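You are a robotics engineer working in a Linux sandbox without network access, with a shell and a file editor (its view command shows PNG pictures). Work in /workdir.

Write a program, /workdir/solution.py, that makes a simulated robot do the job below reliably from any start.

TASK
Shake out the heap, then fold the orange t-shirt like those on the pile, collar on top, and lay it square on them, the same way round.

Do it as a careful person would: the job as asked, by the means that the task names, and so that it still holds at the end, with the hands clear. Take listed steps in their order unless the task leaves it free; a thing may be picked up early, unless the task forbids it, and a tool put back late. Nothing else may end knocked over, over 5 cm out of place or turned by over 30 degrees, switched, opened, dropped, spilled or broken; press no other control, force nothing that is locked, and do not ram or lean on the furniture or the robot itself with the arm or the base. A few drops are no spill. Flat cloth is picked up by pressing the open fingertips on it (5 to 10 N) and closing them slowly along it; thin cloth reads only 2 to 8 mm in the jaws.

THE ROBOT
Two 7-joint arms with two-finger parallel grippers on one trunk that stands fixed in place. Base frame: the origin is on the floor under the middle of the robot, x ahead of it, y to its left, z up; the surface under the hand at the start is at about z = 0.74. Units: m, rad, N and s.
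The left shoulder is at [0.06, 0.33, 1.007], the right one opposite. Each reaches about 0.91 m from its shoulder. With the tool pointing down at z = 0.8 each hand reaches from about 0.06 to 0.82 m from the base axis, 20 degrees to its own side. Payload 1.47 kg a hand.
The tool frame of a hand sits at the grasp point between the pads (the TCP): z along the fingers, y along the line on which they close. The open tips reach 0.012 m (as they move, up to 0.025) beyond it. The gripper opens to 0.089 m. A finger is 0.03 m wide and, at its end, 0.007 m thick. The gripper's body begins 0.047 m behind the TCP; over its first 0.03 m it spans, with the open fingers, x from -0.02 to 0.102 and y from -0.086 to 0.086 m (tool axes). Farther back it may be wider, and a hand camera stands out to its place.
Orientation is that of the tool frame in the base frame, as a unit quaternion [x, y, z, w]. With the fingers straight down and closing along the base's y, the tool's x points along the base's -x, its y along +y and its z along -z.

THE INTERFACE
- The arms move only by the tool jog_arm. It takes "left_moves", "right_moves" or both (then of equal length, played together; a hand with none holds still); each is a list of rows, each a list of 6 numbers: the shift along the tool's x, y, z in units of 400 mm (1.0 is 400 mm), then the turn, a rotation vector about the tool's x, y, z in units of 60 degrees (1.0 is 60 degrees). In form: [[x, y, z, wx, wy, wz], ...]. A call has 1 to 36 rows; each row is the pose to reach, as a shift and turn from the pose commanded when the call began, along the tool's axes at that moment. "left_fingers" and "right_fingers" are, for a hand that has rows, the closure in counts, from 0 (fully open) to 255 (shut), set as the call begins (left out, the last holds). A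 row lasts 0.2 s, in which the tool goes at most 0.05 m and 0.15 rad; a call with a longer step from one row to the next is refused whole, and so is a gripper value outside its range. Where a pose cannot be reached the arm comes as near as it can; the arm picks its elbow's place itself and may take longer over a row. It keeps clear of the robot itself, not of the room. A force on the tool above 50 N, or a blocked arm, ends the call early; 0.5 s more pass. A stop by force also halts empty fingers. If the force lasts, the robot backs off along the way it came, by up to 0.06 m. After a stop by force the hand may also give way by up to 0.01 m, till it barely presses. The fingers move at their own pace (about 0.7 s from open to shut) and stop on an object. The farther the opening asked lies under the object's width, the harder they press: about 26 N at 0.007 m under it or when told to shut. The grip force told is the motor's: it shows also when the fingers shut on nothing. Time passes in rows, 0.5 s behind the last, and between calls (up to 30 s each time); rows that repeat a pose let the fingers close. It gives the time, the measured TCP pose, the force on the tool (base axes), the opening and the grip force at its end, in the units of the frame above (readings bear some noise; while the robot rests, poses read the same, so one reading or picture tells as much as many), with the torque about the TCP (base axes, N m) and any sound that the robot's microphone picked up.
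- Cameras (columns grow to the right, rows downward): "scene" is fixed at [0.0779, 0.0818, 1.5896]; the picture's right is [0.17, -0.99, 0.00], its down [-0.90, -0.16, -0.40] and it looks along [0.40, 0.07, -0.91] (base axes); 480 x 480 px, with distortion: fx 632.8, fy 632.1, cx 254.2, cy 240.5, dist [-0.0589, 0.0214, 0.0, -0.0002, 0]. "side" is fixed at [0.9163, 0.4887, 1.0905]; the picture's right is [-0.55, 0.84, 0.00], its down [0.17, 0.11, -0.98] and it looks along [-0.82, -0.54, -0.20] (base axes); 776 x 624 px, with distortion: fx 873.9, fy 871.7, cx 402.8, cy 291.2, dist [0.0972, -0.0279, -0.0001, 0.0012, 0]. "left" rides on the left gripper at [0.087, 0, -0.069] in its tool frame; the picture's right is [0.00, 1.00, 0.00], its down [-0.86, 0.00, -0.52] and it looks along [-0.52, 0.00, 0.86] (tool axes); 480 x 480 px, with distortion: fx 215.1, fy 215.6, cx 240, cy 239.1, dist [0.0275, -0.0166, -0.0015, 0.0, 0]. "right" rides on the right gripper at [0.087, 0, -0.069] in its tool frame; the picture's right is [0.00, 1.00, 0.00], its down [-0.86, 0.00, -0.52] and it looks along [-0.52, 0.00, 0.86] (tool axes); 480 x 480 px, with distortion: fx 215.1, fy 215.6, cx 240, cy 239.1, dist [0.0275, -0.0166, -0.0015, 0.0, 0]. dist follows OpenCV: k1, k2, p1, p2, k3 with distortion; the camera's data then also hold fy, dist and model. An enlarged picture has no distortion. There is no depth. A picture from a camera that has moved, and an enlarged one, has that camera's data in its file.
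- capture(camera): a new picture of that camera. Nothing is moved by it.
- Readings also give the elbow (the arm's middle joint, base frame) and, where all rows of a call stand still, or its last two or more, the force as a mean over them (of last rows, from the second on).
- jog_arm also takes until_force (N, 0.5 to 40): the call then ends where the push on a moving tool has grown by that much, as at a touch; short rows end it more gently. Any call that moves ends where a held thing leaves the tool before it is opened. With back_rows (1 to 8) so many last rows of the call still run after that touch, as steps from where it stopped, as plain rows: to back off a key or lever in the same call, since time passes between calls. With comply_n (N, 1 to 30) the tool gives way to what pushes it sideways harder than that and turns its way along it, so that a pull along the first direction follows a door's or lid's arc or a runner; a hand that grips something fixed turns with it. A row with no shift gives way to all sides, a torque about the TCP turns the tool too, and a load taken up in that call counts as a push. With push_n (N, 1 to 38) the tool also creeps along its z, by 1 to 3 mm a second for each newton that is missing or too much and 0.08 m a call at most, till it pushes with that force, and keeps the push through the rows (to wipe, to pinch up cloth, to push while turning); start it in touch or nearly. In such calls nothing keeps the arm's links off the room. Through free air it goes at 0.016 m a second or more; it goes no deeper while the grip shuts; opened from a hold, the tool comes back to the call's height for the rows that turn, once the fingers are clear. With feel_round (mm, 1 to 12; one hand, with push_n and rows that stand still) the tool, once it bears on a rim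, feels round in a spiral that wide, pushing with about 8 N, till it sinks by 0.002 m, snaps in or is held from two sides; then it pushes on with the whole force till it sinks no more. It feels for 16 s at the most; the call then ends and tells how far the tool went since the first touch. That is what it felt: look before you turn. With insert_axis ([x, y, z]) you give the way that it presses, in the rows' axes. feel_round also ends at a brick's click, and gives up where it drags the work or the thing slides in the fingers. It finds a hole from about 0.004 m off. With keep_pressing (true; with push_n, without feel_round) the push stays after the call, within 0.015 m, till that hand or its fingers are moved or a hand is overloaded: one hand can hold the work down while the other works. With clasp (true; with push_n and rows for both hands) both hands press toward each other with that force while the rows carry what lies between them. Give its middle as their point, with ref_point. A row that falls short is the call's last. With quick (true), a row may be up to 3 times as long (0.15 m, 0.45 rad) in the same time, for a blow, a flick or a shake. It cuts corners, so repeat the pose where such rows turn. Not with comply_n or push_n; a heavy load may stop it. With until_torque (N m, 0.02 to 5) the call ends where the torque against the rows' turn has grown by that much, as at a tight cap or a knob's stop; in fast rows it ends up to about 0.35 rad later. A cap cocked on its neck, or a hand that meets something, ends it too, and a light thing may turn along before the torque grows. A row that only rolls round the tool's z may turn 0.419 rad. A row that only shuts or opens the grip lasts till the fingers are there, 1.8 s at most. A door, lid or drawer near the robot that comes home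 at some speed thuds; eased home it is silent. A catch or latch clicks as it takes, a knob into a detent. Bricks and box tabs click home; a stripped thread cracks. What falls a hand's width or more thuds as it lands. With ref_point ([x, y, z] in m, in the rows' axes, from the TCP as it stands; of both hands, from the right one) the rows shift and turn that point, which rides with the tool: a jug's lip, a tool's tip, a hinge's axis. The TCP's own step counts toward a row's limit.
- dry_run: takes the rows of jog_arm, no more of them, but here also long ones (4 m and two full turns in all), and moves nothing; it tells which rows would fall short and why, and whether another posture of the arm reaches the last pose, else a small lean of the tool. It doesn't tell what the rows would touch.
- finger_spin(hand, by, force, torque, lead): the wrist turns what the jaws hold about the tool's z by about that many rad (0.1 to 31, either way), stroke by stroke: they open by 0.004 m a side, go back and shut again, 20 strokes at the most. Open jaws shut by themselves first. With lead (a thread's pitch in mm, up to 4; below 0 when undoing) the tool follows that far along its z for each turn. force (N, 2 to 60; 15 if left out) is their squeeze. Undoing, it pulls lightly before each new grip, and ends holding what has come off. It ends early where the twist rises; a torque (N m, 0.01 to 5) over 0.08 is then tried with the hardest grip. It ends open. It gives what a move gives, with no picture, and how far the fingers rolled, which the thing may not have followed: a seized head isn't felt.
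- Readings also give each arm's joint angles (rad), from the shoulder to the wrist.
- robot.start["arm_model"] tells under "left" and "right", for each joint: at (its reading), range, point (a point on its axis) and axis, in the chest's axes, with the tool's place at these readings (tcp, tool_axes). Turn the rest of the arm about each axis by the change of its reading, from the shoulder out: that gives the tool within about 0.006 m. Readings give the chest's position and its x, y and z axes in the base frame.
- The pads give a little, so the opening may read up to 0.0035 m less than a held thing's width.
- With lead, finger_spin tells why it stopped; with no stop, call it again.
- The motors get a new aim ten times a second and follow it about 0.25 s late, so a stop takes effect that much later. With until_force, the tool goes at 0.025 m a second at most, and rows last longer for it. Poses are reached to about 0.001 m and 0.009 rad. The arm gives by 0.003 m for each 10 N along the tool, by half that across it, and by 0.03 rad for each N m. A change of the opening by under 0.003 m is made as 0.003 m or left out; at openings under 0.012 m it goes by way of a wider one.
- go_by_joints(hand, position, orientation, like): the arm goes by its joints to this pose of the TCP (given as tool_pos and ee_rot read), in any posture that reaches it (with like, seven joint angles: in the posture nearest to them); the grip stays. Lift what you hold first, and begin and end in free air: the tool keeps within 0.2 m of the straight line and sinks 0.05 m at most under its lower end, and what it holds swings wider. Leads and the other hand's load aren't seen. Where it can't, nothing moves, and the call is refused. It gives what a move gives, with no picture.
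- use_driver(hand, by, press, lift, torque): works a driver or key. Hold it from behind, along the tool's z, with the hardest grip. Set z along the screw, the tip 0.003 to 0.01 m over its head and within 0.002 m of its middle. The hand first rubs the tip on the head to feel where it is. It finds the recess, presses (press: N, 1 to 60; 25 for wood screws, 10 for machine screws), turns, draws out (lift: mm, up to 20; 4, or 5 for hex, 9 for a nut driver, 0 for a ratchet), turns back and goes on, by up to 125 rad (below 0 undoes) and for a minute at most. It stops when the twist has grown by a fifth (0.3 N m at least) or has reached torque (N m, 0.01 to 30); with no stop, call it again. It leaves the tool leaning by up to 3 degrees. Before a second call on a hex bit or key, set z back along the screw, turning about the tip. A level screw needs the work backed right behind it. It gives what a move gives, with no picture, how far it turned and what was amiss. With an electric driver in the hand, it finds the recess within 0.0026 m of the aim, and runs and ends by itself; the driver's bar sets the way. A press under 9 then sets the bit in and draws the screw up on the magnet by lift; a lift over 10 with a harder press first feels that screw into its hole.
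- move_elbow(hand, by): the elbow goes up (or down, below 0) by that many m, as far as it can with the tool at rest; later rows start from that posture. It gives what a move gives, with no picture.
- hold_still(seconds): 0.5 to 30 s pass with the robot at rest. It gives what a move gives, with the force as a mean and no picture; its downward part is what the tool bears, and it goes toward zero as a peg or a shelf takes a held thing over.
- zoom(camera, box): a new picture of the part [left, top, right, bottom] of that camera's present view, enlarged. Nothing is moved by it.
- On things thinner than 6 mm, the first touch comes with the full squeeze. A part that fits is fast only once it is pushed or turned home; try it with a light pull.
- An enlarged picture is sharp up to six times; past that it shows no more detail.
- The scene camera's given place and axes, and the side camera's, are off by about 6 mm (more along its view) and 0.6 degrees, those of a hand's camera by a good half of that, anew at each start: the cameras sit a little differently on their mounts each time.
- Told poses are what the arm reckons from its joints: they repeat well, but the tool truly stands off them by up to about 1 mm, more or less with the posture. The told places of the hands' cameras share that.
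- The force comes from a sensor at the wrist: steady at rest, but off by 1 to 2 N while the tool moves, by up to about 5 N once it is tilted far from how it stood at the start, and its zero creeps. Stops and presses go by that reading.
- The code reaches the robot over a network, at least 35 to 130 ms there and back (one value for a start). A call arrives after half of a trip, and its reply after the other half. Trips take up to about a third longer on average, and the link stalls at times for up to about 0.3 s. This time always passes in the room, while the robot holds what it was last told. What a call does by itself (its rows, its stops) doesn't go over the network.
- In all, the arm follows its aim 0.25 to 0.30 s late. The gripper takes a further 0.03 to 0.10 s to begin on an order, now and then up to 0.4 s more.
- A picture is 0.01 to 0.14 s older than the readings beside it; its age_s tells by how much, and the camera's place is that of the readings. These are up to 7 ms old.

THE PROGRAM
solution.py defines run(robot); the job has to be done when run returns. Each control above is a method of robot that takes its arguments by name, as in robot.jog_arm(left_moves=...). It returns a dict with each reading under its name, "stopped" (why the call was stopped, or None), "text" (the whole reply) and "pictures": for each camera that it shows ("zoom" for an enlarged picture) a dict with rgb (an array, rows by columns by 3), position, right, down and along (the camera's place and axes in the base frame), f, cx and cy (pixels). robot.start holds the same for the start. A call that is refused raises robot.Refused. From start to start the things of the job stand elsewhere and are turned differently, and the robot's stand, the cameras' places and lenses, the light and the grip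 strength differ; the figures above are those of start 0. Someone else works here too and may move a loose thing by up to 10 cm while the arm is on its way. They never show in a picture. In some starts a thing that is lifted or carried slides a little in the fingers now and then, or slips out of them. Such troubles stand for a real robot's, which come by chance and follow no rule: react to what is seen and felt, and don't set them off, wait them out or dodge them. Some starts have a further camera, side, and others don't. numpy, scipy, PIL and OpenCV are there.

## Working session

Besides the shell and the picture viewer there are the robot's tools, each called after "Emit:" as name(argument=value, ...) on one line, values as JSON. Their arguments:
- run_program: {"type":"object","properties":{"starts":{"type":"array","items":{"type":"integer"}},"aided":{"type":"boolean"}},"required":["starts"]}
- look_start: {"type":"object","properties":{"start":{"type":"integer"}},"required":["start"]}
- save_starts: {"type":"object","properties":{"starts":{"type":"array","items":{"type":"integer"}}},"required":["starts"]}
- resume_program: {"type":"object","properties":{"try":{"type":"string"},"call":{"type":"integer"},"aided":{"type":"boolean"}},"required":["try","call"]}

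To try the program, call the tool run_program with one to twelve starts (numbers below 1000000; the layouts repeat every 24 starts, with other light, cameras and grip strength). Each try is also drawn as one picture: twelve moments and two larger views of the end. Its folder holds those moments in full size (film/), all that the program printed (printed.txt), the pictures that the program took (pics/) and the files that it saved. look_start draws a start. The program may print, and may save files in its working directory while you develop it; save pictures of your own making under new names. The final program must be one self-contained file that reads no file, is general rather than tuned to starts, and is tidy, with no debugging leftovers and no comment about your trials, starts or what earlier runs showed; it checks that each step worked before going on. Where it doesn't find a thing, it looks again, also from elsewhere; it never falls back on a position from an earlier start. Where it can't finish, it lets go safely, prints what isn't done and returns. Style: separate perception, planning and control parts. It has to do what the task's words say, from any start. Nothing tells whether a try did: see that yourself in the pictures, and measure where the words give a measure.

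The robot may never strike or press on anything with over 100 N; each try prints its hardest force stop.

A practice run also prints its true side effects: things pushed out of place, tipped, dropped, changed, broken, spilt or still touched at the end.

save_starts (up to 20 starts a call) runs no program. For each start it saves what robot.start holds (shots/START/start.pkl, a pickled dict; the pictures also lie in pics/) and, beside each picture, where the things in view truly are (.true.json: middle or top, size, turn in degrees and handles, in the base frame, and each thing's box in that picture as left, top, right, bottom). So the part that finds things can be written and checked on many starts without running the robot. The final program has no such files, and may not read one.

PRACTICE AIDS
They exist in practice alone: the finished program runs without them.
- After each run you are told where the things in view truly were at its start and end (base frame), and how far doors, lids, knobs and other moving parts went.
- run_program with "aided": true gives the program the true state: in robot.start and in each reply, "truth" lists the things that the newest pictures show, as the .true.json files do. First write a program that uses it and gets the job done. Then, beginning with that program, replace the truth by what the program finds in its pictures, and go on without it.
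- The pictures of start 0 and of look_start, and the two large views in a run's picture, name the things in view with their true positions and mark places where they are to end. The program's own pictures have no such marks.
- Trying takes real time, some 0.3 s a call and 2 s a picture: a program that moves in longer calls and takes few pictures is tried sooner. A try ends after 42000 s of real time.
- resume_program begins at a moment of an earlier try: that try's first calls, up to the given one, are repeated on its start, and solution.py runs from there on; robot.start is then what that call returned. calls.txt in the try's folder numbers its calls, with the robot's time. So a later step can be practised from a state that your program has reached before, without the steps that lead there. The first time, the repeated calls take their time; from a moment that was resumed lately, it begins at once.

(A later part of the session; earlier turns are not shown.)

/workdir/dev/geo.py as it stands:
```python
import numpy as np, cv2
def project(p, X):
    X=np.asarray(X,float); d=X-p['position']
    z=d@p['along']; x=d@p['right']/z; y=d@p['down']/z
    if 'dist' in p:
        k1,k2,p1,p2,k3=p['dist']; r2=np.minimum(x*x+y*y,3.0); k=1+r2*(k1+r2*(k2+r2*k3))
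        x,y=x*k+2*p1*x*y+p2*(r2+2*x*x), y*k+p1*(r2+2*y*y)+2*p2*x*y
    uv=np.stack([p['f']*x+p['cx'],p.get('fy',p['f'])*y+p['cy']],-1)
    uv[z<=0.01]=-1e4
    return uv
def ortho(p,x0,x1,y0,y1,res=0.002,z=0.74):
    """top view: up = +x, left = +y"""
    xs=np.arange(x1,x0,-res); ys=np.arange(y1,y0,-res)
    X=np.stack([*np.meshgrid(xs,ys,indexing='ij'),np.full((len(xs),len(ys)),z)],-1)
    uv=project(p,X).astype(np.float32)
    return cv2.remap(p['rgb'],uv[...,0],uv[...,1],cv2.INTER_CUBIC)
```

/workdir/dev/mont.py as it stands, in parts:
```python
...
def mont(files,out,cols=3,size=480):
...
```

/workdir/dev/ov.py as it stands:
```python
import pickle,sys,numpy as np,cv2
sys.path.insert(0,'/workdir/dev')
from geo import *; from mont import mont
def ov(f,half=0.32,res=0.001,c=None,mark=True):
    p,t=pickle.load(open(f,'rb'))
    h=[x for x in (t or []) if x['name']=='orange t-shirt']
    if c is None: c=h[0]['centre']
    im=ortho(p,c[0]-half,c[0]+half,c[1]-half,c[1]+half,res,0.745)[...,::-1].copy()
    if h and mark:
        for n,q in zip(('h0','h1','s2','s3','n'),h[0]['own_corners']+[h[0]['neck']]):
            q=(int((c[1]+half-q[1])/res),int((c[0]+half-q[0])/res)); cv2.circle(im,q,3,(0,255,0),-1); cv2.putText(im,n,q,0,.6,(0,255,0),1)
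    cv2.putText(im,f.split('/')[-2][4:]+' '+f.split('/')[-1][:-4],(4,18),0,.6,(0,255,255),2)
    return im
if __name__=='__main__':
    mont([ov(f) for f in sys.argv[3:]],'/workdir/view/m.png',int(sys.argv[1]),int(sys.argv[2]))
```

Emit:
run_program(starts=[0,1,2,4,5,8,11,14,21,22], aided=true)

```text
start 0: the program ran to its end; ended at 160 s after 67 calls; force stops 0; side effects: none; picture: runs/015_start0/film.png
truly, at the start (base frame, m): orange t-shirt middle [0.394, 0.091, 0.772], its own corners (two of the hem, then the upper outer ends) [[0.414, 0.014, 0.741], [0.392, 0.084, 0.741], [0.482, 0.158, 0.741], [0.329, 0.023, 0.741]], the middle of its top edge [0.401, 0.178, 0.745], 21% lying open; folded orange t-shirt middle [0.497, -0.347, 0.783], turned -79.0 degrees; folded orange t-shirt middle [0.495, -0.351, 0.762], turned -80.0 degrees
truly, at the end (base frame, m): orange t-shirt middle [0.394, 0.091, 0.771], its own corners (two of the hem, then the upper outer ends) [[0.414, 0.014, 0.741], [0.392, 0.084, 0.741], [0.482, 0.158, 0.741], [0.329, 0.023, 0.741]], the middle of its top edge [0.401, 0.178, 0.745], 21% lying open; folded orange t-shirt middle [0.497, -0.347, 0.783], turned -79.0 degrees; folded orange t-shirt middle [0.495, -0.351, 0.762], turned -80.0 degrees; pile board middle [0.492, -0.351, 0.746], turned -80.0 degrees

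start 1: the program ran to its end; ended at 187 s after 79 calls; force stops 0; side effects: tee board was pushed out of place; picture: runs/015_start1/film.png
truly, at the start (base frame, m): orange t-shirt middle [0.583, -0.126, 0.772], its own corners (two of the hem, then the upper outer ends) [[0.59, -0.205, 0.741], [0.579, -0.133, 0.741], [0.68, -0.074, 0.741], [0.507, -0.184, 0.741]], the middle of its top edge [0.603, -0.042, 0.745], 20% lying open
truly, at the end (base frame, m): orange t-shirt middle [0.583, -0.126, 0.772], its own corners (two of the hem, then the upper outer ends) [[0.59, -0.205, 0.741], [0.579, -0.133, 0.741], [0.68, -0.074, 0.741], [0.507, -0.184, 0.741]], the middle of its top edge [0.603, -0.042, 0.745], 20% lying open; folded orange t-shirt middle [0.635, -0.353, 0.783], turned -81.0 degrees; folded orange t-shirt middle [0.633, -0.357, 0.762], turned -83.0 degrees; pile board middle [0.634, -0.359, 0.746], turned -83.0 degrees

start 2: the program ran to its end; ended at 173 s after 74 calls; force stops 0; side effects: tee board was pushed out of place; picture: runs/015_start2/film.png
truly, at the start (base frame, m): orange t-shirt middle [0.481, -0.057, 0.772], its own corners (two of the hem, then the upper outer ends) [[0.48, -0.137, 0.741], [0.477, -0.064, 0.741], [0.583, -0.015, 0.741], [0.4, -0.107, 0.741]], the middle of its top edge [0.509, 0.025, 0.745], 21% lying open; folded orange t-shirt middle [0.553, -0.487, 0.783], turned -119.0 degrees; folded orange t-shirt middle [0.549, -0.488, 0.762], turned -120.0 degrees; pile board middle [0.547, -0.486, 0.746], turned -120.0 degrees
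truly, at the end (base frame, m): orange t-shirt middle [0.481, -0.057, 0.772], its own corners (two of the hem, then the upper outer ends) [[0.48, -0.137, 0.741], [0.477, -0.064, 0.741], [0.583, -0.015, 0.741], [0.4, -0.107, 0.741]], the middle of its top edge [0.509, 0.025, 0.745], 21% lying open; folded orange t-shirt middle [0.525, -0.321, 0.783], turned -101.0 degrees; folded orange t-shirt middle [0.522, -0.324, 0.762], turned -102.0 degrees; pile board middle [0.519, -0.322, 0.746], turned -102.0 degrees

start 4: the program ran to its end; ended at 167 s after 79 calls; force stops 0; side effects: none; picture: runs/015_start4/film.png
truly, at the start (base frame, m): orange t-shirt middle [0.378, -0.086, 0.772], its own corners (two of the hem, then the upper outer ends) [[0.394, -0.164, 0.741], [0.376, -0.094, 0.741], [0.469, -0.023, 0.741], [0.31, -0.152, 0.741]], the middle of its top edge [0.388, 0.0, 0.745], 20% lying open; folded orange t-shirt middle [0.415, -0.535, 0.783], turned -74.0 degrees
truly, at the end (base frame, m): orange t-shirt middle [0.378, -0.086, 0.771], its own corners (two of the hem, then the upper outer ends) [[0.394, -0.164, 0.741], [0.376, -0.094, 0.741], [0.469, -0.023, 0.741], [0.31, -0.152, 0.741]], the middle of its top edge [0.388, 0.0, 0.745], 20% lying open; folded orange t-shirt middle [0.417, -0.517, 0.783], turned -72.0 degrees; folded orange t-shirt middle [0.416, -0.521, 0.762], turned -74.0 degrees; pile board middle [0.413, -0.521, 0.746], turned -73.0 degrees

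start 5: the program ran to its end; ended at 191 s after 85 calls; force stops 0; side effects: none; picture: runs/015_start5/film.png
truly, at the start (base frame, m): orange t-shirt middle [0.634, 0.09, 0.772], its own corners (two of the hem, then the upper outer ends) [[0.654, 0.013, 0.741], [0.632, 0.083, 0.741], [0.722, 0.157, 0.741], [0.569, 0.022, 0.741]], the middle of its top edge [0.641, 0.177, 0.745], 21% lying open
truly, at the end (base frame, m): orange t-shirt middle [0.634, 0.09, 0.771], its own corners (two of the hem, then the upper outer ends) [[0.654, 0.013, 0.741], [0.632, 0.083, 0.741], [0.722, 0.157, 0.741], [0.569, 0.022, 0.741]], the middle of its top edge [0.641, 0.177, 0.745], 21% lying open; folded orange t-shirt middle [0.619, -0.432, 0.783], turned -80.0 degrees; folded orange t-shirt middle [0.618, -0.436, 0.762], turned -81.0 degrees; pile board middle [0.615, -0.436, 0.746], turned -80.0 degrees

start 8: the program ran to its end; ended at 173 s after 72 calls; force stops 0; side effects: tee board was pushed out of place; picture: runs/015_start8/film.png
truly, at the start (base frame, m): orange t-shirt middle [0.517, -0.058, 0.772], its own corners (two of the hem, then the upper outer ends) [[0.515, -0.138, 0.741], [0.513, -0.065, 0.741], [0.619, -0.017, 0.741], [0.436, -0.107, 0.741]], the middle of its top edge [0.546, 0.024, 0.745], 21% lying open
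truly, at the end (base frame, m): orange t-shirt middle [0.517, -0.058, 0.771], its own corners (two of the hem, then the upper outer ends) [[0.515, -0.138, 0.741], [0.513, -0.065, 0.741], [0.619, -0.017, 0.741], [0.436, -0.107, 0.741]], the middle of its top edge [0.546, 0.024, 0.745], 21% lying open

start 11: the program ran to its end; ended at 183 s after 74 calls; force stops 0; side effects: tee board was pushed out of place; picture: runs/015_start11/film.png
truly, at the start (base frame, m): orange t-shirt middle [0.598, 0.012, 0.772], its own corners (two of the hem, then the upper outer ends) [[0.6, -0.067, 0.741], [0.594, 0.005, 0.741], [0.698, 0.059, 0.741], [0.519, -0.04, 0.741]], the middle of its top edge [0.623, 0.095, 0.745], 20% lying open; folded orange t-shirt middle [0.651, -0.478, 0.783], turned -107.0 degrees
truly, at the end (base frame, m): orange t-shirt middle [0.598, 0.012, 0.772], its own corners (two of the hem, then the upper outer ends) [[0.6, -0.067, 0.741], [0.594, 0.005, 0.741], [0.698, 0.059, 0.741], [0.519, -0.04, 0.741]], the middle of its top edge [0.623, 0.095, 0.745], 20% lying open; folded orange t-shirt middle [0.587, -0.291, 0.783], turned -89.0 degrees; folded orange t-shirt middle [0.584, -0.295, 0.762], turned -91.0 degrees; pile board middle [0.581, -0.294, 0.746], turned -90.0 degrees

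start 14: the program ran to its end; ended at 162 s after 72 calls; force stops 0; side effects: tee board was pushed out of place; picture: runs/015_start14/film.png
truly, at the start (base frame, m): orange t-shirt middle [0.463, -0.087, 0.772], its own corners (two of the hem, then the upper outer ends) [[0.448, -0.165, 0.741], [0.458, -0.093, 0.741], [0.57, -0.062, 0.741], [0.375, -0.122, 0.741]], the middle of its top edge [0.504, -0.011, 0.745], 21% lying open; folded orange t-shirt middle [0.509, -0.467, 0.783], turned -107.0 degrees; folded orange t-shirt middle [0.505, -0.469, 0.762], turned -108.0 degrees; pile board middle [0.503, -0.468, 0.746], turned -108.0 degrees
truly, at the end (base frame, m): orange t-shirt middle [0.463, -0.087, 0.772], its own corners (two of the hem, then the upper outer ends) [[0.448, -0.165, 0.741], [0.458, -0.093, 0.741], [0.57, -0.062, 0.741], [0.375, -0.122, 0.741]], the middle of its top edge [0.504, -0.011, 0.745], 21% lying open

start 21: the program ran to its end; ended at 174 s after 74 calls; force stops 0; side effects: tee board was pushed out of place; picture: runs/015_start21/film.png
truly, at the start (base frame, m): orange t-shirt middle [0.475, -0.125, 0.772], its own corners (two of the hem, then the upper outer ends) [[0.479, -0.204, 0.741], [0.471, -0.132, 0.741], [0.573, -0.076, 0.741], [0.398, -0.18, 0.741]], the middle of its top edge [0.497, -0.041, 0.745], 20% lying open; folded orange t-shirt middle [0.601, -0.629, 0.783], turned -88.0 degrees; folded orange t-shirt middle [0.599, -0.632, 0.762], turned -90.0 degrees
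truly, at the end (base frame, m): orange t-shirt middle [0.475, -0.125, 0.772], its own corners (two of the hem, then the upper outer ends) [[0.479, -0.204, 0.741], [0.471, -0.132, 0.741], [0.573, -0.076, 0.741], [0.398, -0.18, 0.741]], the middle of its top edge [0.497, -0.041, 0.745], 20% lying open; folded orange t-shirt middle [0.51, -0.394, 0.783], turned -87.0 degrees; folded orange t-shirt middle [0.507, -0.397, 0.762], turned -88.0 degrees; pile board middle [0.504, -0.396, 0.746], turned -88.0 degrees

start 22: the program ran to its end; ended at 175 s after 73 calls; force stops 0; side effects: tee board was pushed out of place; picture: runs/015_start22/film.png
truly, at the start (base frame, m): orange t-shirt middle [0.623, -0.131, 0.772], its own corners (two of the hem, then the upper outer ends) [[0.62, -0.21, 0.741], [0.619, -0.138, 0.741], [0.726, -0.092, 0.741], [0.541, -0.178, 0.741]], the middle of its top edge [0.654, -0.05, 0.745], 20% lying open; folded orange t-shirt middle [0.63, -0.511, 0.783], turned -98.0 degrees
truly, at the end (base frame, m): orange t-shirt middle [0.623, -0.131, 0.771], its own corners (two of the hem, then the upper outer ends) [[0.62, -0.21, 0.741], [0.619, -0.138, 0.741], [0.726, -0.092, 0.741], [0.541, -0.178, 0.741]], the middle of its top edge [0.654, -0.05, 0.745], 20% lying open; folded orange t-shirt middle [0.563, -0.338, 0.783], turned -90.0 degrees; folded orange t-shirt middle [0.561, -0.341, 0.762], turned -91.0 degrees; pile board middle [0.558, -0.34, 0.746], turned -90.0 degrees
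```

```bash
cd /workdir; grep -E "TROUBLE|CRASH|PUSHED|BACK|refused|!!" runs/015_start*/log.txt | cut -c15-260 | sed 's/log.txt//'; grep -E "PILE|press|drag" runs/015_start{1,5}/log.txt | cut -c15-300 | sed 's/l:.*r:/r:/'; python3 dev/ov.py 5 380 runs/015_start*/heap.pkl >/dev/null; python3 - <<'E'
import sys,glob; sys.path.insert(0,'dev')
from ov import *
mont([ov(f,.15,.0006) for f in sorted(glob.glob('runs/015_start*/heap.pkl'))],'view/m.png',5,390)
E
```

```text
1/:PUSHED 1 [-0.06   0.125 -0.002  0.004  0.032]
11/:PUSHED 11 [-0.08   0.183  0.015  0.003  0.029]
14/:BACK 14 [ 0.04  -0.168 -0.028  0.023  0.022]
14/:#20 [46.4|117s] lay l:(0.329 -0.195 0.890) F(-0.2 -0.2 0.4) g40.0 q(0.8 0.2 0.2 2.1 0.3 0.5 2.6) r:(0.750 -0.200 0.885) F(0.1 0.3 -0.1) g40.4 q(0.5 1.0 -0.8 0.9 0.6 1.4 -2.8)  !!left (row 24: the arm would meet the other arm; short by 
14/:TROUBLE 14 op1 lay
2/:PUSHED 2 [-0.045  0.162  0.016  0.002  0.004]
21/:PUSHED 21 [-0.095  0.231  0.004  0.005  0.023]
21/:#21 [49.1|123s] lay l:(0.350 -0.293 0.867) F(0.6 0.1 -0.5) g39.9 q(0.8 0.6 0.3 1.6 0.0 0.6 2.8) r:(0.771 -0.310 0.857) F(-0.1 0.0 -0.2) g39.9 q(0.1 1.0 -0.1 0.9 0.1 1.3 -2.8)  !!left (row 26: the arm would meet the other arm; short by 
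21/:TROUBLE 21 op1 lay
22/:PUSHED 22 [-0.075  0.171  0.009  0.002  0.032]
4/:PUSHED 4 [ 0.     0.063 -0.005  0.007  0.031]
4/:BACK 4 [0.002 0.018 0.04 ]
4/:#28 [57.2|145s] clear l:(0.331 -0.290 0.875) F(0.0 -0.1 0.2) g30.0 q(0.8 0.5 0.4 1.7 -0.1 0.6 2.9) r:(0.750 -0.293 0.887) F(0.1 0.0 0.1) g29.7 q(0.1 0.9 -0.2 0.9 0.1 1.4 -2.8)  !!left (row 1: the arm would meet the other arm; short by 0
4/:TROUBLE 4 op1 clear
5/:PUSHED 5 [-0.055  0.128 -0.002  0.003  0.014]
5/:BACK 5 [-0.006  0.011  0.017]
8/:BACK 8 [ 0.04  -0.144  0.001  0.012  0.037]
1/log.txt:PILE [ 0.702 -0.484  0.122  0.22   0.182] [('fold', [0.701, -0.485, 0.783], -84.0), ('fold', [0.699, -0.488, 0.762], -85.0), ('pile', [0.696, -0.488, 0.746], -84.0)]
1/log.txt:#10 [16.5|42s] press r:(0.681 -0.485 0.780) F(0.1 -0.2 -0.1) g88.8 q(-0.1 0.8 -0.2 1.4 0.2 1.0 -0.5) stopped in row 1 (right hand): the force on the tool changed by as much as was asked; the commanded
1/log.txt:#11 [18.1|47s] drag r:(0.621 -0.455 0.780) F(-1.6 -0.4 6.5) g88.8 q(0.0 0.6 -0.3 1.8 0.2 0.8 -0.5) 
1/log.txt:PILE [ 0.697 -0.481  0.135  0.221  0.182] [('fold', [0.697, -0.482, 0.783], -83.0), ('fold', [0.695, -0.486, 0.762], -84.0), ('pile', [0.696, -0.488, 0.746], -84.0)]
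1/log.txt:PILE [ 0.635 -0.353  0.166  0.221  0.182] [('fold', [0.635, -0.353, 0.783], -81.0), ('fold', [0.633, -0.357, 0.762], -83.0), ('pile', [0.634, -0.359, 0.746], -83.0)]
5/log.txt:PILE [ 0.632 -0.445  0.172  0.221  0.183] [('fold', [0.626, -0.444, 0.783], -81.0), ('fold', [0.624, -0.448, 0.762], -82.0), ('pile', [0.621, -0.448, 0.746], -81.0)]
5/log.txt:#10 [16.4|44s] press r:(0.613 -0.448 0.782) F(0.0 0.3 0.1) g88.8 q(-0.1 0.5 -0.1 1.8 0.1 0.8 -0.4) stopped in row 1 (right hand): the force on the tool changed by as much as was asked; the commande
5/log.txt:#11 [18.7|50s] drag r:(0.553 -0.418 0.782) F(0.1 0.2 0.0) g88.8 q(-0.1 0.3 -0.1 2.1 0.0 0.7 -0.4) 
5/log.txt:PILE [ 0.63  -0.443  0.164  0.221  0.182] [('fold', [0.624, -0.443, 0.783], -81.0), ('fold', [0.623, -0.447, 0.762], -82.0), ('pile', [0.621, -0.448, 0.746], -81.0)]
5/log.txt:PILE [ 0.573 -0.313  0.178  0.221  0.183] [('fold', [0.568, -0.313, 0.783], -81.0), ('fold', [0.567, -0.317, 0.762], -81.0), ('pile', [0.564, -0.317, 0.746], -81.0)]
5/log.txt:PILE [ 0.624 -0.432  0.181  0.221  0.183] [('fold', [0.619, -0.432, 0.783], -80.0), ('fold', [0.618, -0.436, 0.762], -81.0), ('pile', [0.615, -0.436, 0.746], -80.0)]
```

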